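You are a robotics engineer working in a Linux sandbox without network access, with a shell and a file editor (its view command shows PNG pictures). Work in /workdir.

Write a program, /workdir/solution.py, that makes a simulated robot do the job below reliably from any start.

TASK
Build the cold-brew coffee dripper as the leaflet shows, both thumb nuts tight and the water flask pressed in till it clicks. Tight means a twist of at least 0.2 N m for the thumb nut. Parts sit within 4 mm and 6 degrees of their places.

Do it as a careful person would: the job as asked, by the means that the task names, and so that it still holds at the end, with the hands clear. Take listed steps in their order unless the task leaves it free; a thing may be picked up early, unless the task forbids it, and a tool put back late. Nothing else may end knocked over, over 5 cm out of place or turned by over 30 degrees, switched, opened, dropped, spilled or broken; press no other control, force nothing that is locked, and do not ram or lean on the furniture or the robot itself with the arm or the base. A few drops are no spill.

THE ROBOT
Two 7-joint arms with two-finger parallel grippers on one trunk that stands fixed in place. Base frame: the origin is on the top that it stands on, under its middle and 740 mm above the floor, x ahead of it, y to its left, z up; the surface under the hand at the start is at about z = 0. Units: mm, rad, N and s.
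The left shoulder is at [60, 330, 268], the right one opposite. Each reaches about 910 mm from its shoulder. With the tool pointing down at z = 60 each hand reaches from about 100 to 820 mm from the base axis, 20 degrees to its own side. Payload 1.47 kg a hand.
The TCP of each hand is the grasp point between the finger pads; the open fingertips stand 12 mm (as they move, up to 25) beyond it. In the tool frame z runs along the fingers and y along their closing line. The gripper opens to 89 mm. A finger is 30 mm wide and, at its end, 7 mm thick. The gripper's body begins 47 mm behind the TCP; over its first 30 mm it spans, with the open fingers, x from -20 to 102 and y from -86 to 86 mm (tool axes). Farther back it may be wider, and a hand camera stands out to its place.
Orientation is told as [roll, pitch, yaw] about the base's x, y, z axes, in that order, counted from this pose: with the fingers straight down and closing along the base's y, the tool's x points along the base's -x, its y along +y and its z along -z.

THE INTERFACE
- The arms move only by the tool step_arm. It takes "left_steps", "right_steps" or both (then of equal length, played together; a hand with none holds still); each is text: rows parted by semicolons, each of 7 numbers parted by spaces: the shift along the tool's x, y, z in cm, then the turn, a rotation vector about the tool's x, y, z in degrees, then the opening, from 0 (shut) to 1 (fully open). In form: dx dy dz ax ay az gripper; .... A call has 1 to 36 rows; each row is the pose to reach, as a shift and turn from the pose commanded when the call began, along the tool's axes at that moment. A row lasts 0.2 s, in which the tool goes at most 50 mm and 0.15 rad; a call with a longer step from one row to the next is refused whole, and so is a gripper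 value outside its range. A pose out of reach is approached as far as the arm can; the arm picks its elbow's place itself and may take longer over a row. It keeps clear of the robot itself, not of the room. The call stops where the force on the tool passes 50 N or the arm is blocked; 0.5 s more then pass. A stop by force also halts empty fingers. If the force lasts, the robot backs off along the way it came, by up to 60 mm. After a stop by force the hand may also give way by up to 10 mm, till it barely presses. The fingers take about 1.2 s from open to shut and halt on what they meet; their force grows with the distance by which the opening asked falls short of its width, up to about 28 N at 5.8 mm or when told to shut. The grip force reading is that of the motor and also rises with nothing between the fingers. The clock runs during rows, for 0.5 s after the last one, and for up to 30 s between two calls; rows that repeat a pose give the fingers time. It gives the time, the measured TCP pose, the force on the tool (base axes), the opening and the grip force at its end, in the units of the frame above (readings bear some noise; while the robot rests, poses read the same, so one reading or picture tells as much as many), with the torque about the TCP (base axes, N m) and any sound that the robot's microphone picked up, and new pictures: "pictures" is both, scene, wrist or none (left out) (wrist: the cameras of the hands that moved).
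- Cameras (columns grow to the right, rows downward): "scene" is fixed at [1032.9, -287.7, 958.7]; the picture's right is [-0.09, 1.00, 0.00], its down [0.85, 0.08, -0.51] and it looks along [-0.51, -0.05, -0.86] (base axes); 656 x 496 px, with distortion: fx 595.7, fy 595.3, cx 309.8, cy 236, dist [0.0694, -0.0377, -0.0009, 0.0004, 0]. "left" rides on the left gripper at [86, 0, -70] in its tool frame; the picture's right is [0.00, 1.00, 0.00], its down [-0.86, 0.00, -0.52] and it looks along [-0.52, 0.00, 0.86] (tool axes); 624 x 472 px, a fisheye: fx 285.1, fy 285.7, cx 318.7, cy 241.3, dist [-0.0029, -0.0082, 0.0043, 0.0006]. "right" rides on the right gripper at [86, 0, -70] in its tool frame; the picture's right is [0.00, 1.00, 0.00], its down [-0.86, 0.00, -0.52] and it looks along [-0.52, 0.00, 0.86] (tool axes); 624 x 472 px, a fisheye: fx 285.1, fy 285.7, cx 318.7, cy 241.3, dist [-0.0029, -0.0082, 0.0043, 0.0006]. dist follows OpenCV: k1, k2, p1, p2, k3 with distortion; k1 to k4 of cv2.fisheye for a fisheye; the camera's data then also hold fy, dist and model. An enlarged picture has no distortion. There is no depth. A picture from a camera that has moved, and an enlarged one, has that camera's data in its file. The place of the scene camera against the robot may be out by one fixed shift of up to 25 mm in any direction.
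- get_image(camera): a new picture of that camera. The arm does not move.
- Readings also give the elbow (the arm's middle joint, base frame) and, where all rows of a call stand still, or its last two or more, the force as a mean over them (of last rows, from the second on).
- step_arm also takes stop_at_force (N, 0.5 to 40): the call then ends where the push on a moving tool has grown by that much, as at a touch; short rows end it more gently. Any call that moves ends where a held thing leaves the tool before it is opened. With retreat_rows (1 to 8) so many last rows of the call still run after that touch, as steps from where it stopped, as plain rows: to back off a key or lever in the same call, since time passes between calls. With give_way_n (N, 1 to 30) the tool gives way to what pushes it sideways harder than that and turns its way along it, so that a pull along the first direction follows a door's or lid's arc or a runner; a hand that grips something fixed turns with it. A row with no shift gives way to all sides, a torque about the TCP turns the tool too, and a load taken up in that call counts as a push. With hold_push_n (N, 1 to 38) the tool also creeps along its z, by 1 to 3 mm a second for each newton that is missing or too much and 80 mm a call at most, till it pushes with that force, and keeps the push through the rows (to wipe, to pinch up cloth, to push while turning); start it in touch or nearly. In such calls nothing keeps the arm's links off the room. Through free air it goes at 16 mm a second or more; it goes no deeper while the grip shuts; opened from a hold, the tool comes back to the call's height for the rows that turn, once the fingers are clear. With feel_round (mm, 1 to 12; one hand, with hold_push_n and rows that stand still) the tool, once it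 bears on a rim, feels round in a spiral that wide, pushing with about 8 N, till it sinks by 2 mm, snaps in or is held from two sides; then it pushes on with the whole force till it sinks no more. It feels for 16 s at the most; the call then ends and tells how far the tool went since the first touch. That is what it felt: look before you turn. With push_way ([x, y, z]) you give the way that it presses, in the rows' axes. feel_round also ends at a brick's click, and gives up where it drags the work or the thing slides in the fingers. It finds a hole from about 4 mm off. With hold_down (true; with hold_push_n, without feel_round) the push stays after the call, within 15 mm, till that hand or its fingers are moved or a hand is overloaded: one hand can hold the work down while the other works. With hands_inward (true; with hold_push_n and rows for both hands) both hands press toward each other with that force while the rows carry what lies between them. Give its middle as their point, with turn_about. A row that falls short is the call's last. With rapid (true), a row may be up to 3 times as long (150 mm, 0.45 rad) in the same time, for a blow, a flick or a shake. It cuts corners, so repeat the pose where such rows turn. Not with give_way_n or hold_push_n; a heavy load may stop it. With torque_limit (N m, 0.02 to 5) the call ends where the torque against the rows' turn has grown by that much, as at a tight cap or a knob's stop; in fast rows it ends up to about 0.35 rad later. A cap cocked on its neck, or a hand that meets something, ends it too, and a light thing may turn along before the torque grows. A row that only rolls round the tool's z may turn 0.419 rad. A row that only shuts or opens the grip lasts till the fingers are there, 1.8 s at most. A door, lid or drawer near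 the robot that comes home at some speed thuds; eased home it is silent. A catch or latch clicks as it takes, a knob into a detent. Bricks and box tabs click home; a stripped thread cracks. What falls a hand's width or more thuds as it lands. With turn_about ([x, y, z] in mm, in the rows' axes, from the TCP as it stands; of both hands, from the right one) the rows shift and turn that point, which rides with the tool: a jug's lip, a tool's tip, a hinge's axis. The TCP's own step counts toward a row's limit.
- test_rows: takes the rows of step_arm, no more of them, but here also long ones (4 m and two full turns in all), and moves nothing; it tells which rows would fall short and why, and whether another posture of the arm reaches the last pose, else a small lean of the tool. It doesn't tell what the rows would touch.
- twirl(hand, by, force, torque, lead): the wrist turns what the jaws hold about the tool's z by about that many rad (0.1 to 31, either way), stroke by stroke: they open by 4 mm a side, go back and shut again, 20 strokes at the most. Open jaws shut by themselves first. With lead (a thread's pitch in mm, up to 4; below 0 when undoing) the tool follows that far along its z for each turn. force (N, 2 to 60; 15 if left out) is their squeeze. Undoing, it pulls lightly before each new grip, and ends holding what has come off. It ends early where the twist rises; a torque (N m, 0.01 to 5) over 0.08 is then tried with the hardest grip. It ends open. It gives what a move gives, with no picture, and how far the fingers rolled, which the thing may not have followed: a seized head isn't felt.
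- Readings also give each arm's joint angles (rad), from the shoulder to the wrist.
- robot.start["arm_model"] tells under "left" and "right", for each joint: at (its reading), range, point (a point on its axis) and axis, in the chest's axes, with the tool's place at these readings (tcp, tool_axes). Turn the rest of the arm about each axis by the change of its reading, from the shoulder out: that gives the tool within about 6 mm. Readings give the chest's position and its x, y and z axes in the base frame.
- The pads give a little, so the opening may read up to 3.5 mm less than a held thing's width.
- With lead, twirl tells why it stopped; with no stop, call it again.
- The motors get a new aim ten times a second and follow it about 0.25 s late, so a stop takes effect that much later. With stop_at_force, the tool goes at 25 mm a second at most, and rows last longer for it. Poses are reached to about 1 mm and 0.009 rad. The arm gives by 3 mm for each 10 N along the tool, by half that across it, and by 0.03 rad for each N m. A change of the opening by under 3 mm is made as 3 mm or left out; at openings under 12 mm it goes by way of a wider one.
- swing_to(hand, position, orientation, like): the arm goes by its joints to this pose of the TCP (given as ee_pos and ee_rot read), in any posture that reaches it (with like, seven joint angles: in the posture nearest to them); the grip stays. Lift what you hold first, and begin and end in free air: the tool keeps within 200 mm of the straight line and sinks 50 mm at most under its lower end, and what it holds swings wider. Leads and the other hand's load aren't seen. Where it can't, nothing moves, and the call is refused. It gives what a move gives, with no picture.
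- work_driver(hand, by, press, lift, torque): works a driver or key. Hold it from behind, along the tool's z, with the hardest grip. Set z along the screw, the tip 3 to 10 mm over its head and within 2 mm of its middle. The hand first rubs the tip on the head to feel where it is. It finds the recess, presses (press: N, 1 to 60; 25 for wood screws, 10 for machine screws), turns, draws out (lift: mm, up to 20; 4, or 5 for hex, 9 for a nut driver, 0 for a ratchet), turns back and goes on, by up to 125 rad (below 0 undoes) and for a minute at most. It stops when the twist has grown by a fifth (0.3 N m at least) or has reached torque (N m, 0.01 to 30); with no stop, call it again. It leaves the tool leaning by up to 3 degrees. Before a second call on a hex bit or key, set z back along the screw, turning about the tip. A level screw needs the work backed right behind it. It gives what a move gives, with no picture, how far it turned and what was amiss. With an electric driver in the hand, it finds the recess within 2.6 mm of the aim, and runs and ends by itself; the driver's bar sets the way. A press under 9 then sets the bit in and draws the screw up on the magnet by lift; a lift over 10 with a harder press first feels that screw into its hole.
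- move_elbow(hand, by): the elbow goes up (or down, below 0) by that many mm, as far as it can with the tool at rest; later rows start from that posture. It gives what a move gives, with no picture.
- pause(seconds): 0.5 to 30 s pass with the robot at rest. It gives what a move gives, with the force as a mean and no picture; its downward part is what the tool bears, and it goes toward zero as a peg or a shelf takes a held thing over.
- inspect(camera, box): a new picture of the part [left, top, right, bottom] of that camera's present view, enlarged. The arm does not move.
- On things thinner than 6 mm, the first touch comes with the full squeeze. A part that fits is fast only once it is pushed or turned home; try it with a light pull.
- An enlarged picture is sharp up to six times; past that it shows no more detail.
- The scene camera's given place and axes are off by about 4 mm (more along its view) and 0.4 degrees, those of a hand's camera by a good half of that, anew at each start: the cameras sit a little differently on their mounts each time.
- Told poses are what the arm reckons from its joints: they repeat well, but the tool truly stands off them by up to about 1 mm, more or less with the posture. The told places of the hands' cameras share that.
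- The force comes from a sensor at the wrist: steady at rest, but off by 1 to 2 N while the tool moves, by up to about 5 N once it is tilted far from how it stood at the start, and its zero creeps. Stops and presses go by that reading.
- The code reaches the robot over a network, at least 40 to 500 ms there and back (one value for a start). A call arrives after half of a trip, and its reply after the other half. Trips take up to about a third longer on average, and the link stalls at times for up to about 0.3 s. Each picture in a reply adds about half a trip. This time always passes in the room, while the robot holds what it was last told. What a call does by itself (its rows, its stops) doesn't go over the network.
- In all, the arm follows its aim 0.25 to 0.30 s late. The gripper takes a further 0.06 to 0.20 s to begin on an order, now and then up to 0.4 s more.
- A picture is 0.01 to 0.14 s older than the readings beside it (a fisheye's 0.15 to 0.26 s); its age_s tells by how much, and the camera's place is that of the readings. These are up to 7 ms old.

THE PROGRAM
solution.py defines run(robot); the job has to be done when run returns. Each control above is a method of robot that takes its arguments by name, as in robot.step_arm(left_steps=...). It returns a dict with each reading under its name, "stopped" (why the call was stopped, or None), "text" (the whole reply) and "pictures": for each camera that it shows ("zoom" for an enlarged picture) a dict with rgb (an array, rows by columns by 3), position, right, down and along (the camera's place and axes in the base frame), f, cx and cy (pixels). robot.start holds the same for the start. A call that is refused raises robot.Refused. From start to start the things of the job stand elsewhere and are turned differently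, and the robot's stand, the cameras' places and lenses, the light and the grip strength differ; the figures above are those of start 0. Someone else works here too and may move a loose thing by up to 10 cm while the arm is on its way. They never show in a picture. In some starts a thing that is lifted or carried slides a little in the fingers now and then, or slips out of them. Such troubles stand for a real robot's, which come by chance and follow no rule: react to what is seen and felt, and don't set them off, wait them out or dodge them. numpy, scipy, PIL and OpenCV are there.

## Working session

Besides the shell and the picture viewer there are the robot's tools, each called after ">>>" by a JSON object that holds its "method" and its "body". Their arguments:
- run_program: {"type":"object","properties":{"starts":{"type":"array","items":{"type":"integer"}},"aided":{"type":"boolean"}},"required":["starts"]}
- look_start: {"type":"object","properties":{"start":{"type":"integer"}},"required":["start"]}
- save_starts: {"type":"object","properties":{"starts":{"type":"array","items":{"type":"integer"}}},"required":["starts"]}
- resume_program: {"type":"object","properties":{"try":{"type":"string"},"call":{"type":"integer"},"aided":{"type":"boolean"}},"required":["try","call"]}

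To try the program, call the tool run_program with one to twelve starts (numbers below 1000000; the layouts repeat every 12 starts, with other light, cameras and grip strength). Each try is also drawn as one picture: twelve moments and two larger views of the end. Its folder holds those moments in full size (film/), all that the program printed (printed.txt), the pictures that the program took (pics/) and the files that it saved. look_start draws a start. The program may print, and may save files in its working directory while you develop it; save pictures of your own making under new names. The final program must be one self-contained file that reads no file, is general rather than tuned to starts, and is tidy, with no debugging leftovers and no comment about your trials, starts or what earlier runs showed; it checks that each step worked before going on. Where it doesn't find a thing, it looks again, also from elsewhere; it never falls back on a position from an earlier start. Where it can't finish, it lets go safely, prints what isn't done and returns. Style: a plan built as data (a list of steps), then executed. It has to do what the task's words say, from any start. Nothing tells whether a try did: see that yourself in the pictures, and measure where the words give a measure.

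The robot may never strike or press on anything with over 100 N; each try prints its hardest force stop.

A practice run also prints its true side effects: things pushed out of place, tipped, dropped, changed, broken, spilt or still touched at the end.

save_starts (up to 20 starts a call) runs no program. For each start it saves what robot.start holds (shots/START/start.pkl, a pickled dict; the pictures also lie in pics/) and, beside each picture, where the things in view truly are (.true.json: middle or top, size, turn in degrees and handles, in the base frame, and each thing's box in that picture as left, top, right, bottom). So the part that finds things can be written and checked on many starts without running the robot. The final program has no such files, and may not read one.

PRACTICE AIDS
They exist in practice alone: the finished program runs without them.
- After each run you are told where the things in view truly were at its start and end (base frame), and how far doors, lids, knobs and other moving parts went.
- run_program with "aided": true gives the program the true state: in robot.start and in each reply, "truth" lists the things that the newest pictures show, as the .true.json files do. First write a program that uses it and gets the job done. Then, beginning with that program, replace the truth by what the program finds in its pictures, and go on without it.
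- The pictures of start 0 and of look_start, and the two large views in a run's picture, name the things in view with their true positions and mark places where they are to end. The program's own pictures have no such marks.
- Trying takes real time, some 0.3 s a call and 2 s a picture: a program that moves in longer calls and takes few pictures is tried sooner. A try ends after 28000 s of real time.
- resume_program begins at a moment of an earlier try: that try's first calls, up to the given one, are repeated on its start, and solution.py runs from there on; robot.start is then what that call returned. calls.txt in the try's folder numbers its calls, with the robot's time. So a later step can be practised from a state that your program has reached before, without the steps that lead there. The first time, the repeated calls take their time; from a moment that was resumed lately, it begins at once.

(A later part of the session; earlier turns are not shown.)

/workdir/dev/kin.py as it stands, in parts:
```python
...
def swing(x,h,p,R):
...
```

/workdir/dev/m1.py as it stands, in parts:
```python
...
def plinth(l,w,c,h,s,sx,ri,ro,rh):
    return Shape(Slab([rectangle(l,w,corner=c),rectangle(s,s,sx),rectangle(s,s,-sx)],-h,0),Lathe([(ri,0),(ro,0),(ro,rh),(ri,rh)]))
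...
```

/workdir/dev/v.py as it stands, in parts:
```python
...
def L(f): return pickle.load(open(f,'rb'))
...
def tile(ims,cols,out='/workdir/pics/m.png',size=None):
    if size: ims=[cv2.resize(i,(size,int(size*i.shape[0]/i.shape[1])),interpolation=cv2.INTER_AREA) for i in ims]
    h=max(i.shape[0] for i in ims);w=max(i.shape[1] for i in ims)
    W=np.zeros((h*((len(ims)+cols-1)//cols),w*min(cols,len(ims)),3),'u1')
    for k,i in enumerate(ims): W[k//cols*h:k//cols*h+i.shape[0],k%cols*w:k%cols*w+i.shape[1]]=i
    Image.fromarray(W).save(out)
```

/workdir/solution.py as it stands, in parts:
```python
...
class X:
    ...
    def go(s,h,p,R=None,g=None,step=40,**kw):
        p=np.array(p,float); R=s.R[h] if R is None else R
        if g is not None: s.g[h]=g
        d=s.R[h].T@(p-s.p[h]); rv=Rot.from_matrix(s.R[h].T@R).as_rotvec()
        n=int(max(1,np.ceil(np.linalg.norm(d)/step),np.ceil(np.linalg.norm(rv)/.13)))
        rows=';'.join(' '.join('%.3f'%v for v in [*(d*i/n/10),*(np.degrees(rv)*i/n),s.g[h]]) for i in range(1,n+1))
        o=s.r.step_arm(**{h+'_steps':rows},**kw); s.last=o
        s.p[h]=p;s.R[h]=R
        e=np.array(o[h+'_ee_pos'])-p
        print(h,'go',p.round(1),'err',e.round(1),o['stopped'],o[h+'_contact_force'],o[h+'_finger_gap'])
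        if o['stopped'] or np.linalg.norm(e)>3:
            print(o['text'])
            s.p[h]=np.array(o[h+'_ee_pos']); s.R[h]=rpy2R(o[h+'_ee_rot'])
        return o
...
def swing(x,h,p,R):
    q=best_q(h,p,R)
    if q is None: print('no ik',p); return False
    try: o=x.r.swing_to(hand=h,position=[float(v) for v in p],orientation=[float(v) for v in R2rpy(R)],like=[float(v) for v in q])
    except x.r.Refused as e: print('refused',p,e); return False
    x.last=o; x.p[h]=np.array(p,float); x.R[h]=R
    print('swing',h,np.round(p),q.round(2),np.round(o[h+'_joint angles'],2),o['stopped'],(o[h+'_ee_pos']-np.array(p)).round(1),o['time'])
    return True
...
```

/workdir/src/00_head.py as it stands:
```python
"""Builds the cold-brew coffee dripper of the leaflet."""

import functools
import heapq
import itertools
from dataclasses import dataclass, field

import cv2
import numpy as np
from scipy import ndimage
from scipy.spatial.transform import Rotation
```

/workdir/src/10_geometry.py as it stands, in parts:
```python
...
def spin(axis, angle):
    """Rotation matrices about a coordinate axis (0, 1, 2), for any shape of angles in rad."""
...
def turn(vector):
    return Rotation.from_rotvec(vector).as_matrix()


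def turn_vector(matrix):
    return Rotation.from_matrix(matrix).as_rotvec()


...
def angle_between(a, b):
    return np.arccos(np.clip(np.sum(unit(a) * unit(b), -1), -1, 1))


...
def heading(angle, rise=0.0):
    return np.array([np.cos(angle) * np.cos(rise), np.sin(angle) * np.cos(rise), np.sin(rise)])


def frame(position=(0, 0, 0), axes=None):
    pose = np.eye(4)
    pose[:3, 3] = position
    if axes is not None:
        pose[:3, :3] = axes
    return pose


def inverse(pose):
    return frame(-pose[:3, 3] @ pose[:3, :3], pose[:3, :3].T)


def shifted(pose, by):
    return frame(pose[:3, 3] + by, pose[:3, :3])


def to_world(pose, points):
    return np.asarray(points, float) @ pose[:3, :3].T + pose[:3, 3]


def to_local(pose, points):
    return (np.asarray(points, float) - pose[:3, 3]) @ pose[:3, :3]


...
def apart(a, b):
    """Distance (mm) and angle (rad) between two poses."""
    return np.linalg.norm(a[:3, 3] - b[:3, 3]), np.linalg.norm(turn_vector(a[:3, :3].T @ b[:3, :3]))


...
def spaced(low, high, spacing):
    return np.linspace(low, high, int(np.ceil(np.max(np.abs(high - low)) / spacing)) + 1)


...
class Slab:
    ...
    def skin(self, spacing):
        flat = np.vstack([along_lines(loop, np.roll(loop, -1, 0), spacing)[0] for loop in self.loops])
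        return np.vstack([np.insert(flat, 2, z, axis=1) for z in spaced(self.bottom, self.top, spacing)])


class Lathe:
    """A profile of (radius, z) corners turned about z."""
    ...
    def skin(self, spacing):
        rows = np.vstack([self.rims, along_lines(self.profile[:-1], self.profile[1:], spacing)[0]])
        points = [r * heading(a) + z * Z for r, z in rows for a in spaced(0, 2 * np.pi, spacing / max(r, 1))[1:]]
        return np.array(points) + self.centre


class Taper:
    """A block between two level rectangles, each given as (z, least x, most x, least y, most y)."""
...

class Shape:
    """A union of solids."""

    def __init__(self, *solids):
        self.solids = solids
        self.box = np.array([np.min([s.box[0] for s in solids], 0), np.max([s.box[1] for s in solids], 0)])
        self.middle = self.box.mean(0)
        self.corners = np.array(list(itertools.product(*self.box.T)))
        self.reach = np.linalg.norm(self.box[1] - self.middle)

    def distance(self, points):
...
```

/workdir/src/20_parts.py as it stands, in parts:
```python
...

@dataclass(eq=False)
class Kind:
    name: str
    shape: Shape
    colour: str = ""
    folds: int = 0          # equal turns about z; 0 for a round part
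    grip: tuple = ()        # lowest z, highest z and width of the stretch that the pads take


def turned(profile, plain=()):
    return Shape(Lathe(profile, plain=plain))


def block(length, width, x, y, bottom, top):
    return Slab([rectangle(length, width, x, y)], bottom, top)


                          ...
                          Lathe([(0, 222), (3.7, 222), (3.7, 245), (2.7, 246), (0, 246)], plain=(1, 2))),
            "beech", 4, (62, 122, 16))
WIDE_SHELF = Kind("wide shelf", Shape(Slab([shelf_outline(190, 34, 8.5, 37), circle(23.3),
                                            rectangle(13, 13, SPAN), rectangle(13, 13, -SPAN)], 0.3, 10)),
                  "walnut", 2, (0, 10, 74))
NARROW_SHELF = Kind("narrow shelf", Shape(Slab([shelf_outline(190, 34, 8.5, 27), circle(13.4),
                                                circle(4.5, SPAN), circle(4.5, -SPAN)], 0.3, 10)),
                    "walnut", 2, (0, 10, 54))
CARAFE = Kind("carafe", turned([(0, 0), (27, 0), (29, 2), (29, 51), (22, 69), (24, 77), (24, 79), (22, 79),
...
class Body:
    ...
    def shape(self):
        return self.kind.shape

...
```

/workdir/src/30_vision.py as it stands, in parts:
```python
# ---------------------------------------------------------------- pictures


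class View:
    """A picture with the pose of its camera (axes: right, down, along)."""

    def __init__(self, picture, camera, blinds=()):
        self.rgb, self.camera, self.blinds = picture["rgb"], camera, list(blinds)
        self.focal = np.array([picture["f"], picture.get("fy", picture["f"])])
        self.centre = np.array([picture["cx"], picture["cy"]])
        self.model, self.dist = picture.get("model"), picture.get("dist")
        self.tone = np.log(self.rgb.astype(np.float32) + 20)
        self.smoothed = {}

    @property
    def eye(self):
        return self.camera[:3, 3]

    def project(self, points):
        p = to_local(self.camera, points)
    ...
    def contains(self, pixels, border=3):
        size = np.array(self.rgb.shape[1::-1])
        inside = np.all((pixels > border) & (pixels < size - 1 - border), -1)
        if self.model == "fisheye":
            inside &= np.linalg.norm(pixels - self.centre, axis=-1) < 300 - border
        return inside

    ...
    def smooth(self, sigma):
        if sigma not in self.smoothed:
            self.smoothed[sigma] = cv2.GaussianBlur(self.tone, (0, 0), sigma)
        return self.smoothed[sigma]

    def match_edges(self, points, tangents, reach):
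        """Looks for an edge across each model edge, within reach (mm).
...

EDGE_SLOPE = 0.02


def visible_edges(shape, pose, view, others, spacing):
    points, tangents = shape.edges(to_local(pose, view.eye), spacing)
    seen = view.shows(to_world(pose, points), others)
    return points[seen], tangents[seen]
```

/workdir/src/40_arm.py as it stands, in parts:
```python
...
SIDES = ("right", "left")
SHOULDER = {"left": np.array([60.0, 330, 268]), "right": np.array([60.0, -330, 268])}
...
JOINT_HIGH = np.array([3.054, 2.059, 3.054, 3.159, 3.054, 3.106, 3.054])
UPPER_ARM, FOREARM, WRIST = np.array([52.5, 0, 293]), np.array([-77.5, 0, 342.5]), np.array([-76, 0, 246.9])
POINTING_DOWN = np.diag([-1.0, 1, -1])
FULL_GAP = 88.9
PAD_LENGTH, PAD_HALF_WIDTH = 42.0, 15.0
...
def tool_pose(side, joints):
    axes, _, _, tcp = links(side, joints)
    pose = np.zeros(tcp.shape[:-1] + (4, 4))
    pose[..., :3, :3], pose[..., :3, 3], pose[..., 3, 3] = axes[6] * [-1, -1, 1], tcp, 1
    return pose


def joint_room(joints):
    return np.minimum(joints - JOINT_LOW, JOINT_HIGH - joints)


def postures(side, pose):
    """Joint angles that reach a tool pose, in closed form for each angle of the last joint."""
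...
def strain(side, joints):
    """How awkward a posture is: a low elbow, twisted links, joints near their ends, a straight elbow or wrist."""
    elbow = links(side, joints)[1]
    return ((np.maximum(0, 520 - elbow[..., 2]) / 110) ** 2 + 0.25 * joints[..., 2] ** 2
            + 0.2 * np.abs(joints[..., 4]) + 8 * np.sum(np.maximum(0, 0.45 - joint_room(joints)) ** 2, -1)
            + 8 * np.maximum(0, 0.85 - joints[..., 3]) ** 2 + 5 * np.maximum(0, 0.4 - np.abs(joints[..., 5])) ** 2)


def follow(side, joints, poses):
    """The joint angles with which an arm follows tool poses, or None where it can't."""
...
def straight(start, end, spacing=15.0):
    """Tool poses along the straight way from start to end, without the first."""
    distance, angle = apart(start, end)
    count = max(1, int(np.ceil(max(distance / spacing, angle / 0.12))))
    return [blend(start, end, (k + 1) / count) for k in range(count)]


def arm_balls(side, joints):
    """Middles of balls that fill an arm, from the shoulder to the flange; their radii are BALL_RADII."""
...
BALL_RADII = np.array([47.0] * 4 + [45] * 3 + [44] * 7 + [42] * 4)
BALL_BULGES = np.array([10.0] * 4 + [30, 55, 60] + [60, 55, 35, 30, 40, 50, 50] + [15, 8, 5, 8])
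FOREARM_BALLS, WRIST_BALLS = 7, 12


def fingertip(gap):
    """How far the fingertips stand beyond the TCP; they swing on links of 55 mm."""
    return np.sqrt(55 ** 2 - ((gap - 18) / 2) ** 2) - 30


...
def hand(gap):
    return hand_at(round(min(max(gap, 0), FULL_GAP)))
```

```bash
cd /workdir && python3 - <<'E'
import re
p='src/10_geometry.py'; s=open(p).read()
s=s.replace('''class Shape:
    """A union of solids."""
''','''class Balls:
    """A cluster of balls."""

    def __init__(self, middles, radii):
        self.middles, self.radii = middles, radii
        self.box = np.array([(middles - radii[:, None]).min(0), (middles + radii[:, None]).max(0)])

    def distance(self, p):
        return np.min(np.linalg.norm(p[..., None, :] - self.middles, axis=-1) - self.radii, -1)


class Shape:
    """A union of solids."""
''')
s=s.replace('''def to_local(pose, points):''','''def carried(poses, points):
    """The same points, carried along by each of several poses."""
    poses = np.asarray(poses)
    return points @ poses[..., :3, :3].swapaxes(-1, -2) + poses[..., None, :3, 3]


def to_local(pose, points):''')
open(p,'w').write(s)
p='src/20_parts.py'; s=open(p).read()
s=s.replace('''

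@dataclass(eq=False)
class Body:''','''MAST = Kind("mast", Shape(Lathe([(0, 0), (52, 0), (52, 55), (42, 75), (30, 100), (0, 100)]),
                          block(190, 56, -12, 0, 100, 130), Taper((130, -22, 20, -18, 18), (900, -140, 20, -18, 18))))
STAND = Kind("arm base", turned([(0, 0), (63, 0), (63, 12), (46, 12), (46, 320), (0, 320)]))


@dataclass(eq=False)
class Body:''')
open(p,'w').write(s)
E
cat > src/50_planning.py <<'E'
# ---------------------------------------------------------------- planning of motions

ROOMY = 20.0        # clearance (mm) at which a hand may swing
SNUG = 1.5          # least clearance of a hand on a straight way
ROBOT = [Body(MAST, frame()), *(Body(STAND, frame(SHOULDER[side] * [1, 1, 0])) for side in SIDES)]


def gaps(points, bodies, limit=ROOMY + 8):
    """Distances from points to the table or the nearest body; limit where that is farther."""
    flat = points.reshape(-1, 3)
    least = np.minimum(flat[:, 2], limit)
    low, high = flat.min(0), flat.max(0)
    for body in bodies:
        corners = to_world(body.pose, body.shape.corners)
        start, end = corners.min(0) - limit, corners.max(0) + limit
        if np.all(start < high) and np.all(end > low):
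            near = np.flatnonzero(np.all((flat > start) & (flat < end), 1))
            least[near] = np.minimum(least[near], body.shape.distance(to_local(body.pose, flat[near])))
    return least.reshape(points.shape[:-1])


def hand_gaps(poses, gap, bodies):
    """Clearance of the hand at each tool pose."""
    model = hand(gap)
    return np.min(gaps(carried(poses, model.points), bodies) - model.radii, -1)


def load_gaps(poses, kind, grip, bodies):
    """Clearance of a held part at each tool pose."""
    return gaps(carried(np.asarray(poses) @ grip, kind.shape.skin(9)), bodies).min(-1)


def ball_gaps(middles, radii, others, other_radii):
    distances = np.linalg.norm(middles[..., :, None, :] - others[..., None, :, :], axis=-1)
    return np.min(distances - radii[:, None] - other_radii, (-1, -2))


def whole_arm(side, joints):
    """Middles and radii of balls that fill an arm with its hand."""
    balls = np.concatenate([arm_balls(side, joints), carried(tool_pose(side, joints), HAND_BALLS)], -2)
    return balls, np.concatenate([BALL_RADII, HAND_BALL_RADII])


@dataclass
class Visit:
    """How a hand comes to a part at rest and leaves it: empty along its own axis, laden upwards."""
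    side: str
    pose: np.ndarray            # the tool at the part
    grip: np.ndarray            # the part in the tool frame
    opening: float
    back: np.ndarray            # the tool at the end of the empty way
    lift: np.ndarray            # the tool at the end of the laden way
    back_joints: np.ndarray
    lift_joints: np.ndarray
    cost: float


@dataclass
class Seat:
    """Where a part is to rest, and how far above that it enters what guides it."""
    pose: np.ndarray
    entry: float = 0.0
    cost: float = 0.0


@functools.cache
def grips(kind):
    """Ways to hold a part, as (cost, lean, pose of the tool in the part's frame), the best first."""
    low, high, width = kind.grip
    heights = np.arange(low + 0.25, high, 0.5)
    found = []
    for lean, height, depth, aside in itertools.product(np.radians(kind.leans), spaced(low, high, 30)[1:] - 6,
                                                        (2, 6, 11, 18, 28), (0, 7, 12)):
        if aside and abs(np.sin(2 * lean)) < 0.5:
            continue
        axes = spin(1, lean) @ POINTING_DOWN
        contact = [-aside * np.sign(np.sin(2 * lean)), 0, fingertip(width) - depth]
        tool = frame(Z * height - axes @ contact, axes)
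        x, _, z = to_local(tool, heights[:, None] * Z).T - np.array([[0], [0], [fingertip(width)]])
        pressed = heights[(np.abs(x) < PAD_HALF_WIDTH - 1) & (z < -1) & (z > 2 - PAD_LENGTH)]
        if len(pressed) * 0.5 < min(8, high - low - 3):
            continue
        fold = tool if kind.folds != 2 else frame(axes=spin(2, 0.5)) @ tool
        if kind.shape.distance(to_world(fold, hand(width).coarse)).min() < 7:
            continue
        cost = (1.6 * max(0, 1 - len(pressed) * 0.5 / min(30, high - low)) + 0.02 * abs(pressed.mean() - height)
                + 0.5 * lean ** 2 + 0.6 * (lean > 0) + 0.02 * aside + 0.004 * (high - height))
        found.append((cost, lean, tool))
    return sorted(found, key=lambda grip: grip[0])


def turns_about_axis(kind, free):
    """Turns of a hand about a part's axis; free says whether the pads may take another spot of the part."""
    if kind.folds == 2 and free:
        angles = np.radians([side + skew for side in (0, 180) for skew in (0, -20, 20, -30, 30, -38, 38)])
    else:
        angles = np.linspace(0, 2 * np.pi, kind.folds or 24, endpoint=False)
    return np.array([frame(axes=spin(2, angle)) for angle in angles])


class Planner:
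    """Finds ways for the arms among the bodies of the room."""

    def __init__(self, bodies, arms):
        self.bodies, self.arms = bodies, arms
        self.random = np.random.default_rng(0)
        self.barred = []        # (side, tool pose) that the robot would not go to

    def obstacles(self, *ignored):
        held = [arm.held for arm in self.arms.values()]
        return [body for body in self.bodies + ROBOT if body not in ignored and body not in held]

    def arm_gaps(self, side, joints):
        """Clearance of an arm's links from the room, from the other arm and from itself."""
        balls, radii = whole_arm(side, joints)
        idle = self.arms[SIDES[side == SIDES[0]]]
        things = [body for body in self.obstacles() if body not in ROBOT]
        count = len(BALL_RADII)
        return np.min([
            np.min(gaps(balls[..., :count, :], things, 135) - BALL_RADII - BALL_BULGES, -1),
            np.min(gaps(balls[..., FOREARM_BALLS:count, :], ROBOT, 75) - BALL_RADII[FOREARM_BALLS:], -1) - 8,
            ball_gaps(balls, radii, *whole_arm(idle.side, idle.joints)) - 45,
            ball_gaps(balls[..., WRIST_BALLS:, :], radii[WRIST_BALLS:],
                      balls[..., :FOREARM_BALLS, :], radii[:FOREARM_BALLS]) - 8,
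            ball_gaps(balls[..., count:, :], radii[count:],
                      balls[..., FOREARM_BALLS:WRIST_BALLS, :], radii[FOREARM_BALLS:WRIST_BALLS])], 0)

    def good_postures(self, side, pose, count=3):
        """A few unlike postures that reach a pose with the links clear, as (cost, joints)."""
        if any(side == other and np.all(np.array(apart(pose, barred)) < (25, 0.2)) for other, barred in self.barred):
            return []
        options = postures(side, pose)
        costs = strain(side, options)
        options, costs = options[costs < 9], costs[costs < 9]
        if not len(options):
            return []
        room = self.arm_gaps(side, options)
        costs = np.where(room > 0, 0.4 * costs + 0.03 * np.maximum(0, 25 - room), np.inf)
        chosen = []
        while len(chosen) < count and np.isfinite(costs.min()):
            best = np.argmin(costs)
            chosen.append((costs[best], options[best]))
            costs[np.abs(options - options[best]).max(1) < 0.5] = np.inf
        return chosen

    def visit(self, side, body, seat, tool, budget):
        """The visit of a hand, at tool in the part's frame, to a part in its seat; None if there is none in budget."""
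        kind, pose, grip = body.kind, seat.pose @ tool, inverse(tool)
        width, others = kind.grip[2], self.obstacles(body)
        shut = hand_gaps(pose, width, others)
        if shut < SNUG:
            return None
        openings = np.minimum(width + np.array([26, 16, 9]), FULL_GAP)
        room = np.array([hand_gaps(pose, opening, others) for opening in openings])
        costs = tightness(np.minimum(room, shut)) + [0, 0.1, 0.4]
        opening, cost = openings[np.argmin(costs)], costs.min() + seat.cost
        options = self.good_postures(side, pose) if cost < budget else []
        if not options or cost + options[0][0] > budget:
            return None

        backs = np.array([shifted(pose, -pose[:3, 2] * way) for way in np.arange(10, 181, 10)])
        room = hand_gaps(backs, opening, others)
        own = hand_gaps(backs, opening, [Body(kind, seat.pose)])
        backs = way_out(backs, np.minimum(room, own + 1), np.minimum(room, own), 5)
        if backs is None:
            return None
        for slant in (0, 1):
            rises = np.arange(10, seat.entry + 141, 10)
            lifts = np.array([shifted(pose, Z * rise - slant * max(0, rise - seat.entry - 20) * pose[:3, 2])
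                              for rise in rises])
            room, load = hand_gaps(lifts, width, others), load_gaps(lifts, kind, grip, others)
            guided = rises < seat.entry + 8
            lifts = way_out(lifts, np.where(guided, room, np.minimum(room, load + 2)), np.minimum(room, load),
                            int(seat.entry + 45) // 10)
            if lifts is None:
                continue
            for effort, joints in options:
                ways = [follow(side, joints, [*way[2::3], way[-1]]) for way in (backs, lifts)]
                if cost + effort < budget and all(way is not None and self.arm_gaps(side, way).min() > 0
                                                  and joint_room(way).min() > 0.12 for way in ways):
                    return Visit(side, pose, grip, opening, backs[-1], lifts[-1], ways[0][-1], ways[1][-1],
                                 cost + effort + 0.3 * slant)
        return None

    def best_visit(self, side, body, seats, tools, budget=np.inf):
        """The best visit among several seats of a part and poses of the tool on it."""
        width, others = body.kind.grip[2], self.obstacles(body)
        pairs = list(itertools.product(seats, tools))
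        poses = np.array([seat.pose @ tool for seat, tool in pairs])
        above = np.flatnonzero(carried(poses, hand(width).shape.solids[0].box)[..., 2].min(1) > 0)
        above = above[poses[above, 2, 2] < 0.3]
        if not len(above):
            return None
        floor = tightness(hand_gaps(poses[above], width, others)) + [pairs[k][0].cost for k in above]
        best = None
        for least, k in sorted(zip(floor, above)):
            if least >= budget:
                break
            visit = self.visit(side, body, *pairs[k], budget)
            if visit:
                best, budget = visit, visit.cost - 0.1
        return best

    def placing(self, side, body, seats, grip, budget=np.inf):
        """The best way to set a part down that is held with this grip."""
        return self.best_visit(side, body, seats, turns_about_axis(body.kind, False) @ inverse(grip), budget)

    def transfer(self, body, seats, most_lean=np.pi, budget=9.0):
        """The best way to take a part up so that it can be set in one of the seats."""
        best = None
        for cost, lean, tool in grips(body.kind):
            for side in SIDES:
                spent = cost + self.arms[side].reluctance
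                if abs(lean) > most_lean or spent >= budget:
                    continue
                tools = turns_about_axis(body.kind, True) @ tool
                for choice in tools[:, None] if body.kind.folds == 2 else [tools]:
                    pick = self.best_visit(side, body, [Seat(body.pose)], choice, budget - spent)
                    place = pick and self.placing(side, body, seats, pick.grip, budget - spent - pick.cost)
                    if place:
                        best, budget = pick, spent + pick.cost + place.cost - 0.1
        return best

    def swing_gaps(self, arm, joints):
        """Clearance of an arm, its hand and its load in each posture."""
        poses, others = tool_pose(arm.side, joints), self.obstacles()
        model = hand(arm.gap)
        room = gaps(carried(poses, model.points[::3]), others).min(-1) - 4
        if arm.held:
            room = np.minimum(room, load_gaps(poses, arm.held.kind, arm.grip, others))
        return np.minimum(room, self.arm_gaps(arm.side, joints) + ROOMY - 2)

    def can_swing(self, arm, start, end):
        """Whether the way is clear when all joints turn evenly from start to end."""
        path = np.linspace(start, end, int(np.abs(end - start) @ JOINT_LEVERS / 22) + 3)
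        places = tool_pose(arm.side, path)[:, :3, 3]
        if (np.linalg.norm(places - np.linspace(places[0], places[-1], len(path)), axis=1).max() > 170
                or places[:, 2].min() < places[[0, -1], 2].min() - 35):
            return False
        room = self.swing_gaps(arm, path)
        eased = 2.5 * np.arange(len(path))
        return np.all(room > np.min([room[0] + eased - 3, room[-1] + eased[::-1] - 3, 0 * eased + ROOMY - 3], 0))

    def route(self, arm, goal, refused=()):
        """Postures through which the arm can swing to the goal, or None."""
        nodes = [arm.joints, goal]
        blocked = set()
        for spread in (0, 0.25, 0.5, 0.8):
            shares = np.tile([0, 1, 0.5], 12 if spread else 3)[:, None]
            extra = arm.joints + shares * (goal - arm.joints) + self.random.normal(0, spread, (len(shares), 7))
            extra += np.repeat(np.resize([0.18, 0.4, 0.7], len(shares) // 3), 3)[:, None] * RAISE
            extra = extra[(joint_room(extra).min(1) > 0.2) & (strain(arm.side, extra) < 9)]
            if len(extra):
                nodes += list(extra[self.swing_gaps(arm, extra) > ROOMY])
            lengths = np.abs(np.array(nodes)[:, None] - nodes) @ JOINT_LEVERS + 150
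            for a, b in refused:
                lengths[np.ix_(*(np.abs(np.array(nodes) - q).max(1) < 0.1 for q in (a, b)))] = np.inf
            free = set()
            for _ in range(40):
                for pair in blocked:
                    lengths[pair] = np.inf
                before = csgraph.dijkstra(lengths, indices=0, return_predecessors=True)[1]
                if before[1] < 0:
                    break
                path = [1]
                while path[0]:
                    path.insert(0, before[path[0]])
                for pair in zip(path, path[1:]):
                    if pair not in free and not self.can_swing(arm, nodes[pair[0]], nodes[pair[1]]):
                        blocked.add(pair)
                        break
                    free.add(pair)
                else:
                    return [nodes[k] for k in path[1:]]
        return None

    def vantage(self, arm, point, distance, rise, bearing, ignored=()):
        """The posture from which the hand's camera sees a point as nearly as it can from the wished direction."""
        options = []
        for farther, steeper, aside, roll in itertools.product((0, 50, 110), (0, 0.25, -0.25),
                                                               np.radians(range(-180, 180, 30)), (0, -0.8, 0.8)):
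            toward = heading(bearing + aside, min(rise + steeper, 1.5))
            options.append((farther / 110 + 2.5 * angle_between(toward, heading(bearing, rise)) + 0.5 * abs(roll),
                            point + (distance + farther) * toward,
                            spin(2, bearing + aside + np.pi) @ spin(1, min(rise + steeper, 1.5) - np.pi / 2)
                            @ spin(2, roll) @ spin(1, GAZE) @ POINTING_DOWN))
        best, budget = None, np.inf
        for cost, eye, axes in sorted(options, key=lambda option: option[0]):
            if cost > budget:
                break
            pose = frame(eye - axes @ arm.mount[:3, 3], axes)
            if (hand_gaps(pose, arm.gap, self.obstacles()) < ROOMY + 3
                    or gaps(np.linspace(eye, point, 40)[:-3], self.obstacles(*ignored)).min() < 0):
                continue
            for effort, joints in self.good_postures(arm.side, pose):
                total = cost + effort + np.abs(joints - arm.joints) @ JOINT_LEVERS / 3000
                if total < budget:
                    best, budget = joints, total
        return best


def tightness(room):
    return np.where(room < SNUG, np.inf, 0.02 * np.maximum(0, 15 - room) + 0.25 * np.maximum(0, 4.5 - room))


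def way_out(poses, passing, ending, least):
    """The first poses of a straight way: at least so many, none too tight, and up to one that has room to swing."""
    blocked = np.flatnonzero(passing < SNUG)
    ending = np.minimum(ending, ROOMY)[:blocked[0] if len(blocked) else None]
    if len(ending) <= least or ending[least:].max() < 9:
        return None
    return poses[:least + np.argmax(ending[least:]) + 1]


E
python3 - <<'E'
p='/workdir/src/40_arm.py'; s=open(p).read()
s=s.replace('''FOREARM_BALLS, WRIST_BALLS = 7, 12
''','''FOREARM_BALLS, WRIST_BALLS = 7, 12
HAND_BALLS = np.array([[0, 22, -115], [0, -22, -115], [0, 50, -60], [0, -50, -60], [0, 0, -20], [92, 0, -82],
                       [-40, 0, -98]], float)
HAND_BALL_RADII = np.array([36.0, 36, 28, 28, 30, 26, 24])
''')
s=s.replace('''UPPER_ARM, FOREARM''','''JOINT_LEVERS = np.array([500.0, 500, 300, 400, 200, 250, 110])     # mm that the hand goes for each rad
RAISE = np.array([0, -1.0, 0, 0, 0, -0.4, 0])                       # turns of the joints that raise the hand
GAZE = np.radians(18)                                               # lean of the tool from a line of sight
UPPER_ARM, FOREARM''',1)
open(p,'w').write(s)
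p='/workdir/src/00_head.py'; s=open(p).read()
s=s.replace('import heapq\n','').replace('from scipy.spatial','from scipy.sparse import csgraph\nfrom scipy.spatial')
open(p,'w').write(s)
p='/workdir/src/20_parts.py'; s=open(p).read()
s=s.replace('''stretch that the pads take
''','''stretch that the pads take
    leans: tuple = (0, -15, 15, -30, 30, -45, 45, -60, 60, -75, -90, 90)    # degrees between the tool and z
''')
s=s.replace('"beech", 4, (62, 122, 16))','"beech", 4, (62, 122, 16), (-45, -55, -65, -90, 75, 90))')
s=s.replace('"walnut", 2, (0, 10, 74))','"walnut", 2, (0, 10, 74), (0,))').replace('"walnut", 2, (0, 10, 54))','"walnut", 2, (0, 10, 54), (0,))')
open(p,'w').write(s)
E
```

```text
(no output)
```

```bash
cd /workdir && df -h . | tail -1; ls runs/007_start10/pics | head -5; python3 - <<'E'
p='/workdir/src/30_vision.py'; s=open(p).read()
s=s.replace('''

class View:''','''
EDGE_SLOPE = 0.02       # change of tone per pixel at which an edge begins to count


def told_pose(picture):
    axes = np.array([picture["right"], picture["down"], picture["along"]]).T
    return frame(picture["position"], Rotation.from_matrix(axes).as_matrix())


class View:''',1)
s=s.replace('''

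EDGE_SLOPE = 0.02


def visible''','''

def visible''')
s=s.replace('''    """A picture with the pose of its camera (axes: right, down, along)."""

    def __init__(self, picture, camera, blinds=()):
        self.rgb, self.camera, self.blinds = picture["rgb"], camera, list(blinds)
''','''    """A picture with the pose of its camera (axes: right, down, along).

    Blinds are (shape, pose, margin) of what stood in the way; grey is the tone of the parts board in this camera.
    """

    def __init__(self, picture, camera, blinds=(), grey=None):
        self.rgb, self.camera, self.blinds, self.grey = picture["rgb"], camera, list(blinds), grey
''')
s=s.replace('''        self.tone = np.log(self.rgb.astype(np.float32) + 20)
        self.smoothed = {}
''','''        self.smoothed = {}
''')
s=s.replace("cv2.GaussianBlur(self.tone, (0, 0), sigma)","cv2.GaussianBlur(np.log(self.rgb.astype(np.float32) + 20), (0, 0), sigma)")
s=s.rstrip('\n')+'''


def as_blinds(bodies):
    return [(body.shape, body.pose, 1.0) for body in bodies]


class Belief:
    """A pose to be fitted, and how far (mm, rad) it may be off along and about the axes of a pivot frame."""

    def __init__(self, pose, shift, twist, pivot=None):
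        self.pivot = np.eye(4) if pivot is None else pivot
        self.prior = self.centre = pose @ self.pivot
        self.stiffness = np.concatenate([np.broadcast_to(shift, 3), np.broadcast_to(twist, 3)]) ** -2.0

    @property
    def pose(self):
        return self.centre @ inverse(self.pivot)

    @property
    def departure(self):
        change = inverse(self.prior) @ self.centre
        return np.concatenate([change[:3, 3], turn_vector(change[:3, :3])])

    def nudge(self, step):
        self.centre = self.centre @ frame(step[:3], turn(step[3:]))


def sway(pose, points, normals):
    """How far points move along their normals as a frame shifts along and turns about its axes."""
    normals = normals @ pose[:3, :3]
    return np.hstack([normals, np.cross(to_local(pose, points), normals)])


def fit(shape, belief, views, others=(), reaches=(3, 2, 1.2, 0.8, 0.6), correction=None):
    """Moves a belief till the shape's edges lie on those of the views; gives the share of edges that agree.

    With a belief about a correction of the camera's mount, that is fitted too and the views are corrected.
    """
    plain = [view.camera for view in views]
    slack = [Belief(np.eye(4), 0.3, 1e-4) for _ in views] if correction else []
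    beliefs = [belief, correction, *slack] if correction else [belief]
    stiffness = np.concatenate([b.stiffness for b in beliefs])
    agreement = 0.0
    for reach in reaches:
        rows = []
        for k, view in enumerate(views):
            points, tangents = visible_edges(shape, belief.pose, view, others, max(1.5, shape.reach / 45))
            if len(points) < 8:
                continue
            points = to_world(belief.pose, points)
            normals, offsets, pixel, distinct = view.match_edges(points, tangents @ belief.pose[:3, :3].T, reach)
            jacobian = np.zeros((len(points), len(stiffness)))
            jacobian[:, :6] = sway(belief.centre, points, normals)
            if correction:
                jacobian[:, 6:12] = jacobian[:, 12 + 6 * k:18 + 6 * k] = -sway(view.camera, points, normals)
            trust = distinct * min(1, 150 / len(points)) / (0.1 ** 2 + (0.7 * pixel) ** 2)
            rows.append((jacobian, offsets, pixel, distinct, trust))
        if not rows:
            return 0.0
        jacobian, offsets, pixel, distinct, trust = (np.concatenate(column) for column in zip(*rows))
        pull = stiffness * np.concatenate([b.departure for b in beliefs])
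        step = np.zeros(len(stiffness))
        for k in range(8):
            scale = np.maximum(np.hypot(0.5 * pixel, 0.12), reach / 2 * 0.8 ** k)
            weights = trust / (1 + ((offsets - jacobian @ step) / scale) ** 2) ** 2
            step = np.linalg.solve(jacobian.T @ (jacobian * weights[:, None]) + np.diag(stiffness),
                                   jacobian.T @ (weights * offsets) - pull)
        for b, part in zip(beliefs, step.reshape(-1, 6)):
            b.nudge(part)
        for view, camera, own in zip(views, plain, slack):
            view.camera = camera @ correction.pose @ own.pose
        agreement = np.mean(distinct * (np.abs(offsets - jacobian @ step) < np.hypot(0.8 * pixel, 0.3)))
    return agreement


'''
open(p,'w').write(s)
E
cat > src/60_rig.py <<'E'
# ---------------------------------------------------------------- the robot


class Setback(Exception):
    """Something did not go as planned."""


class Arm:
    """The readings of one arm, and what its hand holds."""

    def __init__(self, side, start):
        self.side, self.reluctance = side, 0.9 * SIDES.index(side)
        self.held = self.grip = None        # a body, and its pose in the tool frame
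        self.note(start)
        self.opening = self.gap
        self.mount = inverse(self.pose) @ told_pose(start["pictures"][side])

    def note(self, reply):
        position, angles, self.joints, self.gap, self.force, self.torque = (
            np.array(reply[f"{self.side}_{name}"], float)[()]
            for name in ("ee_pos", "ee_rot", "joint angles", "finger_gap", "contact_force", "torque"))
        self.pose = frame(position, Rotation.from_euler("xyz", angles).as_matrix() @ POINTING_DOWN)
        if self.held:
            self.held.pose = self.pose @ self.grip

    def rows(self, poses):
        lines = []
        for pose in poses:
            change = inverse(self.pose) @ pose
            row = [*change[:3, 3] / 10, *np.degrees(turn_vector(change[:3, :3])), min(1, self.opening / FULL_GAP)]
            lines.append(" ".join(f"{value:.4f}" for value in row))
        return {f"{self.side}_steps": "; ".join(lines)}


class Rig:
    """The robot's controls and cameras."""

    def __init__(self, robot, bodies):
        self.robot, self.lenses = robot, robot.start["pictures"]
        self.arms = {side: Arm(side, robot.start) for side in SIDES}
        self.planner = Planner(bodies, self.arms)
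        self.corrections = {camera: np.eye(4) for camera in self.lenses}
        self.greys = dict.fromkeys(self.lenses, USUAL_GREY)
        self.settled = True

    def call(self, control, **arguments):
        reply = getattr(self.robot, control)(**arguments)
        for arm in self.arms.values():
            arm.note(reply)
        self.settled = control == "pause"
        return reply

    def settle(self):
        if not self.settled:
            self.call("pause", seconds=0.5)

    def step(self, arm, poses, **options):
        """Takes the tool through poses; gives the last reply."""
        for first in range(0, len(poses), 36):
            reply = self.call("step_arm", **arm.rows(poses[first:first + 36]), **options)
            if reply["stopped"]:
                break
        return reply

    def glide(self, arm, pose, pace=20.0, **options):
        """Moves the tool straight to a pose, by pace mm a row; raises a setback if it doesn't get there."""
        reply = self.step(arm, straight(arm.pose, pose, pace), **options)
        if reply["stopped"] or apart(arm.pose, pose)[0] > 6:
            raise Setback(f"the {arm.side} hand was held up ({reply['stopped']})")

    def open(self, arm, gap):
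        arm.opening = gap
        return self.step(arm, [arm.pose])

    def swing(self, arm, goal):
        """Takes an arm to a posture, round what is in the way."""
        refused = []
        while len(refused) < 6:
            route = self.planner.route(arm, goal, refused)
            for joints in route or ():
                pose = tool_pose(arm.side, joints)
                angles = Rotation.from_matrix(pose[:3, :3] @ POINTING_DOWN).as_euler("xyz")
                try:
                    reply = self.call("swing_to", hand=arm.side, position=pose[:3, 3].tolist(),
                                      orientation=angles.tolist(), like=joints.tolist())
                except self.robot.Refused:
                    refused.append((arm.joints, joints))
                    break
                if reply["stopped"]:
                    raise Setback(f"the {arm.side} arm was stopped ({reply['stopped']})")
            else:
                if route:
                    return
                break
        self.planner.barred.append((arm.side, tool_pose(arm.side, goal)))
        raise Setback(f"the {arm.side} arm finds no way")

    def view(self, camera, picture):
        blinds = [(body.shape, body.pose, 3.0) for body in ROBOT]
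        for arm in self.arms.values():
            if arm.side == camera:
                blinds.append((hand(arm.gap).shape, arm.pose, 1.2))
            else:
                blinds.append((Shape(Balls(*whole_arm(arm.side, arm.joints))), np.eye(4), 15.0))
        return View(picture, told_pose(picture) @ self.corrections[camera], blinds, self.greys[camera])

    def picture(self, camera):
        self.settle()
        return self.view(camera, self.robot.get_image(camera=camera)["pictures"][camera])

    def prospect(self, camera):
        """A view without a new picture, to tell where things would show in one."""
        lens = self.lenses[camera]
        view = self.view(camera, lens)
        if camera in self.arms:
            view.camera = self.arms[camera].pose @ self.arms[camera].mount @ self.corrections[camera]
        return view

    def close_up(self, camera, points):
        """An enlarged picture of some points; None if the camera doesn't face them."""
        self.settle()
        view = self.prospect(camera)
        pixels = view.project(points)
        pixels = pixels[view.contains(pixels, 0)]
        if not len(pixels):
            return None
        size = np.array(view.rgb.shape[1::-1])
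        half = np.minimum(np.maximum(np.ptp(pixels, axis=0) / 2 + 6, 40), (size - 2) / 2)
        if half.max() > 215:
            return self.picture(camera)
        middle = np.clip((pixels.min(0) + pixels.max(0)) / 2, half, size - 1 - half)
        box = np.concatenate([middle - half, middle + half]).round().astype(int).tolist()
        return self.view(camera, self.robot.inspect(camera=camera, box=box)["pictures"]["zoom"])


E
cat > src/33_finding.py <<'E'
# ---------------------------------------------------------------- finding things

USUAL_GREY = np.array([0.07, -0.14, 4.45])


E
cat > dev/survey0.py <<'E'
import pickle
def run(robot):
    bodies=[]
    rig=Rig(robot,bodies)
    B=frame((396,-226,0),spin(2,np.radians(135)))
    truth={t['name']:t for t in robot.start['truth']}
    lf=truth.get('dripper leaflet',{'centre':[380,-680,0],'yaw':135})
    board=Body(BOARD,B); plinth=Body(PLINTH,frame((354,-269,11),B[:3,:3]))
    bodies+=[board,plinth,Body(LEAFLET,frame((*lf['centre'][:2],0),spin(2,np.radians(lf['yaw']))))]
    crowd=Body(Kind('x',Shape(block(900,520,0,0,0,90))),B)
    bodies.append(crowd)
    log=[]
    def keep(tag,cam,v):
        if v is None: return
        log.append(dict(tag=tag,cam=cam,png=cv2.imencode('.png',v.rgb)[1],f=v.focal,c=v.centre,model=v.model,dist=v.dist,camera=v.camera,arms={s:(a.pose,a.joints,a.gap) for s,a in rig.arms.items()}))
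    for cam in rig.lenses: keep('start',cam,rig.view(cam,rig.lenses[cam]))
    R,Lf=rig.arms['right'],rig.arms['left']
    def park(arm):
        s=1 if arm.side=='left' else -1
        pose=frame((250,520,330) if s>0 else (130,-600,400),spin(2,np.radians(90 if s>0 else 90))@POINTING_DOWN)
        rig.swing(arm,rig.planner.good_postures(arm.side,pose)[0][1])
    def look(arm,pt,d,el,az):
        q=rig.planner.vantage(arm,np.array(pt,float),d,np.radians(el),np.radians(az),[crowd,plinth,board])
        if q is None: print('no vantage',pt); return False
        t0=rig.robot.pause(seconds=.5)['time']; q0=arm.joints
        try: rig.swing(arm,q)
        except Setback as e: print(e); return False
        print(arm.side,np.round(pt),arm.pose[:3,3].round(),np.abs(q-arm.joints).max().round(2),np.abs(q-q0).max().round(2),round(rig.robot.pause(seconds=.5)['time']-t0,1))
        return True
    park(Lf)
    pp=to_world(plinth.pose,plinth.shape.corners)
    for el,az in ((80,180),(55,225),(55,135),(55,45),(55,-45)):
        if look(R,plinth.middle,290,el,az):
            keep('cal','right',rig.close_up('right',pp)); keep('wide','right',rig.picture('right'))
    for (u,v),el,az in (((-250,-90),75,180),((50,-130),70,200),((290,-70),70,-90),((290,130),65,0),((290,0),50,45),((230,130),50,100)):
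        if look(R,to_world(B,(u,v,20)),330,el,az):
            keep('wide','right',rig.picture('right'))
    park(R)
    keep('wide','scene',rig.picture('scene'))
    for u in (-280,0,280):
        for v in (-120,130):
            keep('tile','scene',rig.close_up('scene',to_world(B,np.array([(u+a*170,v+b*150,z) for a in (-1,1) for b in (-1,1) for z in (0,70)]))))
    for el,az in ((70,135),(50,90),(50,180),(50,45)):
        if look(Lf,plinth.middle,290,el,az):
            keep('cal','left',rig.close_up('left',pp)); keep('wide','left',rig.picture('left'))
    pickle.dump(log,open('survey.pkl','wb'))
E
cat > build.sh <<'E'
#!/bin/sh
# build.sh [extra files appended]
cd /workdir; cat src/*.py "$@" > solution.py; python3 -c "import ast;ast.parse(open('solution.py').read())" && wc -l solution.py
E
chmod +x build.sh; ./build.sh dev/survey0.py
cat > dev/fake.py <<'E'
"""kinematic stand-in for the robot, to shake out code"""
from v import *
import json,time
class Fake:
    class Refused(Exception): pass
    def __init__(s,n):
        s.start=L(f'/workdir/shots/{n}/start.pkl'); s.start['truth']=json.load(open(f'/workdir/shots/{n}/pics/000_scene.true.json'))['things']
        s.r=dict(s.start); s.n=0
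    def swing_to(s,hand,position,orientation,like):
        s.r[hand+'_ee_pos']=position; s.r[hand+'_ee_rot']=orientation; s.r[hand+'_joint angles']=like; s.n+=1; s.r['time']+=1; return s.r
    def pause(s,seconds): return s.r
    def get_image(s,camera): return s.r
    def inspect(s,camera,box): return {'pictures':{'zoom':s.r['pictures'][camera]}}
E
cd dev; time python3 - <<'E'
from fake import *
exec(open('survey0.py').read())
import os; os.chdir('/tmp')
run(Fake(0))
E
```

```text
/dev/vda        252G  1.8G   80G   3% /
000_left.json
000_left.png
000_right.json
000_right.png
000_scene.json
1245 solution.py
right [ 354. -269.   31.] [ 377. -268.  235.] 0.0 0.47 1.0
right [ 354. -269.   31.] [ 307. -314.  226.] 0.0 1.0 1.0
right [ 354. -269.   31.] [ 309. -222.  226.] 0.0 3.88 1.0
right [ 354. -269.   31.] [ 401. -224.  226.] 0.0 1.36 1.0
right [ 354. -269.   31.] [ 399. -316.  226.] 0.0 1.04 1.0
right [ 636. -339.   20.] [ 632. -341.  264.] 0.0 1.96 1.0
right [453. -99.  20.] [ 435. -118.  262.] 0.0 0.69 1.0
right [240.  29.  20.] [240.   2. 262.] 0.0 0.48 1.0
right [  99. -113.   20.] [ 146. -114.  259.] 0.0 1.6 1.0
right [191. -21.  20.] [268.  54. 239.] 0.0 1.05 1.0
right [ 141. -155.   20.] [162. -28. 227.] 0.0 1.44 1.0
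left [ 354. -269.   31.] [ 345. -260.  236.] 0.0 1.68 2.0
left [ 354. -269.   31.] [ 354. -187.  219.] 0.0 5.08 1.0
left [ 354. -269.   31.] [ 326. -253.  234.] 0.0 4.88 2.0
left [ 354. -269.   31.] [ 412. -211.  219.] 0.0 4.08 2.0
real	0m2.776s
user	0m2.444s
sys	0m0.335s
```

>>> {"method": "run_program", "body": {"starts": [0,13], "aided": true}}

```text
start 0: the program ran to its end; ended at 119 s after 97 calls; force stops 0; side effects: none; picture: runs/009_start0/film.png
truly, at the start (base frame, mm): stepped post middle [438.0, -184.0, 27.0], turned 51.0 degrees; stepped post middle [484.0, -138.0, 27.0], turned 51.0 degrees; small carafe middle [196.0, -309.0, 44.0], turned 161.0 degrees; wide shelf middle [509.0, -396.0, 24.0], turned -135.0 degrees; grounds glass middle [225.0, -95.0, 46.0], turned 175.0 degrees; drip sieve middle [378.0, 0.0, 31.0], turned -56.0 degrees; narrow shelf middle [587.0, -474.0, 24.0], turned -135.0 degrees; drip valve middle [170.0, -218.0, 34.0], turned -98.0 degrees; flask lid middle [77.0, -112.0, 26.0], turned 15.0 degrees; thumb nut middle [709.0, -375.0, 19.0], turned -100.0 degrees; thumb nut middle [697.0, -249.0, 8.0], turned 62.0 degrees; water flask middle [200.0, 70.0, 40.0], turned -165.0 degrees; dripper leaflet middle [377.0, -683.0, 133.0], turned 137.0 degrees; dripper plinth middle [354.0, -269.0, 30.0], turned 135.0 degrees; dripper parts board middle [396.0, -226.0, 20.0], turned 135.0 degrees
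truly, at the end (base frame, mm): stepped post middle [438.0, -184.0, 27.0], turned 51.0 degrees; stepped post middle [484.0, -138.0, 27.0], turned 51.0 degrees; small carafe middle [196.0, -309.0, 44.0], turned 161.0 degrees; wide shelf middle [509.0, -396.0, 24.0], turned -135.0 degrees; grounds glass middle [225.0, -95.0, 46.0], turned 175.0 degrees; drip sieve middle [378.0, 0.0, 31.0], turned -56.0 degrees; narrow shelf middle [587.0, -474.0, 24.0], turned -135.0 degrees; drip valve middle [170.0, -218.0, 34.0], turned -98.0 degrees; flask lid middle [77.0, -112.0, 26.0], turned 15.0 degrees; thumb nut middle [709.0, -375.0, 19.0], turned -100.0 degrees; thumb nut middle [697.0, -249.0, 8.0], turned 62.0 degrees; water flask middle [200.0, 70.0, 40.0], turned -165.0 degrees; dripper plinth middle [354.0, -269.0, 30.0], turned 135.0 degrees; dripper parts board middle [396.0, -226.0, 20.0], turned 135.0 degrees; filter jug middle [-10.0, -915.0, 235.0], turned -135.0 degrees; dripper leaflet middle [377.0, -683.0, 133.0], turned 137.0 degrees
right [ 354. -269.   31.] [ 377. -269.  235.] 0.02 0.47 3.3
right [ 354. -269.   31.] [ 308. -315.  226.] 0.03 0.99 3.2
right [ 354. -269.   31.] [ 308. -222.  226.] 0.02 3.86 7.1
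right [ 354. -269.   31.] [ 401. -223.  225.] 0.04 1.35 3.5
right [ 354. -269.   31.] [ 399. -316.  225.] 0.02 1.05 3.2
right [ 636. -339.   20.] [ 632. -341.  264.] 0.05 1.96 4.2
right [453. -99.  20.] [ 435. -118.  263.] 0.01 0.69 2.9
right [240.  29.  20.] [238.   3. 262.] 0.03 0.48 2.5
right [  99. -113.   20.] [ 146. -114.  259.] 0.02 1.59 3.7
right [191. -21.  20.] [268.  55. 239.] 0.01 1.08 3.2
right [ 141. -155.   20.] [162. -28. 227.] 0.18 1.52 3.7
left [ 354. -269.   31.] [ 346. -260.  236.] 0.04 1.62 6.4
left [ 354. -269.   31.] [ 354. -188.  220.] 0.03 5.07 8.4
left [ 354. -269.   31.] [ 326. -253.  234.] 0.03 4.87 9.3
left [ 354. -269.   31.] [ 412. -211.  220.] 0.01 4.09 6.7

start 13: the program ran to its end; ended at 126 s after 98 calls; force stops 0; side effects: none; picture: runs/009_start13/film.png
truly, at the start (base frame, mm): stepped post middle [438.0, -184.0, 27.0], turned 51.0 degrees; stepped post middle [484.0, -138.0, 27.0], turned 51.0 degrees; small carafe middle [127.0, -230.0, 45.0], turned -125.0 degrees; wide shelf middle [509.0, -396.0, 24.0], turned -135.0 degrees; grounds glass middle [262.0, -85.0, 46.0], turned 135.0 degrees; drip sieve middle [185.0, -153.0, 31.0], turned -174.0 degrees; narrow shelf middle [587.0, -474.0, 24.0], turned -135.0 degrees; drip valve middle [246.0, 11.0, 34.0], turned -59.0 degrees; flask lid middle [113.0, -85.0, 26.0], turned 135.0 degrees; thumb nut middle [450.0, -20.0, 8.0], turned 45.0 degrees; thumb nut middle [629.0, -232.0, 19.0], turned 2.0 degrees; water flask middle [328.0, -30.0, 40.0], turned 175.0 degrees; dripper leaflet middle [402.0, -713.0, 133.0], turned 140.0 degrees; dripper plinth middle [354.0, -269.0, 30.0], turned 135.0 degrees; dripper parts board middle [396.0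, -226.0, 20.0], turned 135.0 degrees
truly, at the end (base frame, mm): stepped post middle [438.0, -184.0, 27.0], turned 51.0 degrees; stepped post middle [484.0, -138.0, 27.0], turned 51.0 degrees; small carafe middle [127.0, -230.0, 45.0], turned -125.0 degrees; wide shelf middle [509.0, -396.0, 24.0], turned -135.0 degrees; grounds glass middle [262.0, -85.0, 46.0], turned 135.0 degrees; drip sieve middle [185.0, -153.0, 31.0], turned -174.0 degrees; narrow shelf middle [587.0, -474.0, 24.0], turned -135.0 degrees; drip valve middle [246.0, 11.0, 34.0], turned -59.0 degrees; flask lid middle [113.0, -85.0, 26.0], turned 135.0 degrees; thumb nut middle [450.0, -20.0, 8.0], turned 45.0 degrees; thumb nut middle [629.0, -232.0, 19.0], turned 2.0 degrees; water flask middle [328.0, -30.0, 40.0], turned 175.0 degrees; dripper plinth middle [354.0, -269.0, 30.0], turned 135.0 degrees; dripper parts board middle [396.0, -226.0, 20.0], turned 135.0 degrees; water filter funnel middle [-28.0, -933.0, 339.0], turned -135.0 degrees; filter jug middle [-10.0, -915.0, 235.0], turned -135.0 degrees
right [ 354. -269.   31.] [ 378. -269.  234.] 0.02 0.5 2.7
right [ 354. -269.   31.] [ 309. -315.  225.] 0.02 0.99 3.2
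right [ 354. -269.   31.] [ 308. -224.  226.] 0.02 3.86 6.3
right [ 354. -269.   31.] [ 399. -223.  226.] 0.02 1.35 3.6
right [ 354. -269.   31.] [ 400. -314.  226.] 0.0 1.04 3.3
right [ 636. -339.   20.] [ 633. -342.  264.] 0.01 1.96 4.2
right [453. -99.  20.] [ 436. -119.  262.] 0.0 0.7 2.8
right [240.  29.  20.] [242.   3. 263.] 0.03 0.47 3.3
right [  99. -113.   20.] [ 145. -112.  259.] 0.01 1.59 4.6
right [191. -21.  20.] [266.  56. 239.] 0.01 1.08 3.4
right [ 141. -155.   20.] [162. -30. 228.] 0.04 1.52 3.7
left [ 354. -269.   31.] [ 346. -261.  236.] 0.03 1.62 6.4
left [ 354. -269.   31.] [ 352. -188.  220.] 0.03 5.07 8.5
left [ 354. -269.   31.] [ 326. -254.  234.] 0.04 4.87 8.6
left [ 354. -269.   31.] [ 410. -212.  220.] 0.01 4.09 7.6
```

```bash
cd /workdir/dev && cat > sv.py <<'E'
from v import *
def load(run):
    out=[]
    for e in L(f'/workdir/runs/{run}/survey.pkl'):
        pic=dict(rgb=cv2.imdecode(e['png'],1),f=e['f'][0],fy=e['f'][1],cx=e['c'][0],cy=e['c'][1],model=e['model'],dist=e['dist'])
        blinds=[(b.shape,b.pose,3.0) for b in ROBOT]
        for s,(pose,q,gap) in e['arms'].items():
            blinds.append((hand(gap).shape,pose,1.2) if s==e['cam'] else (Shape(Balls(*whole_arm(s,q))),np.eye(4),15.))
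        v=View(pic,e['camera'],blinds,USUAL_GREY); v.tag=e['tag']; v.cam=e['cam']; out.append(v)
    return out
E
python3 - <<'E'
from sv import *
V=load('009_start0')
tile([v.rgb for v in V if v.tag=='wide' and v.cam=='right'][2:],3)
E
```

```text
(no output)
```

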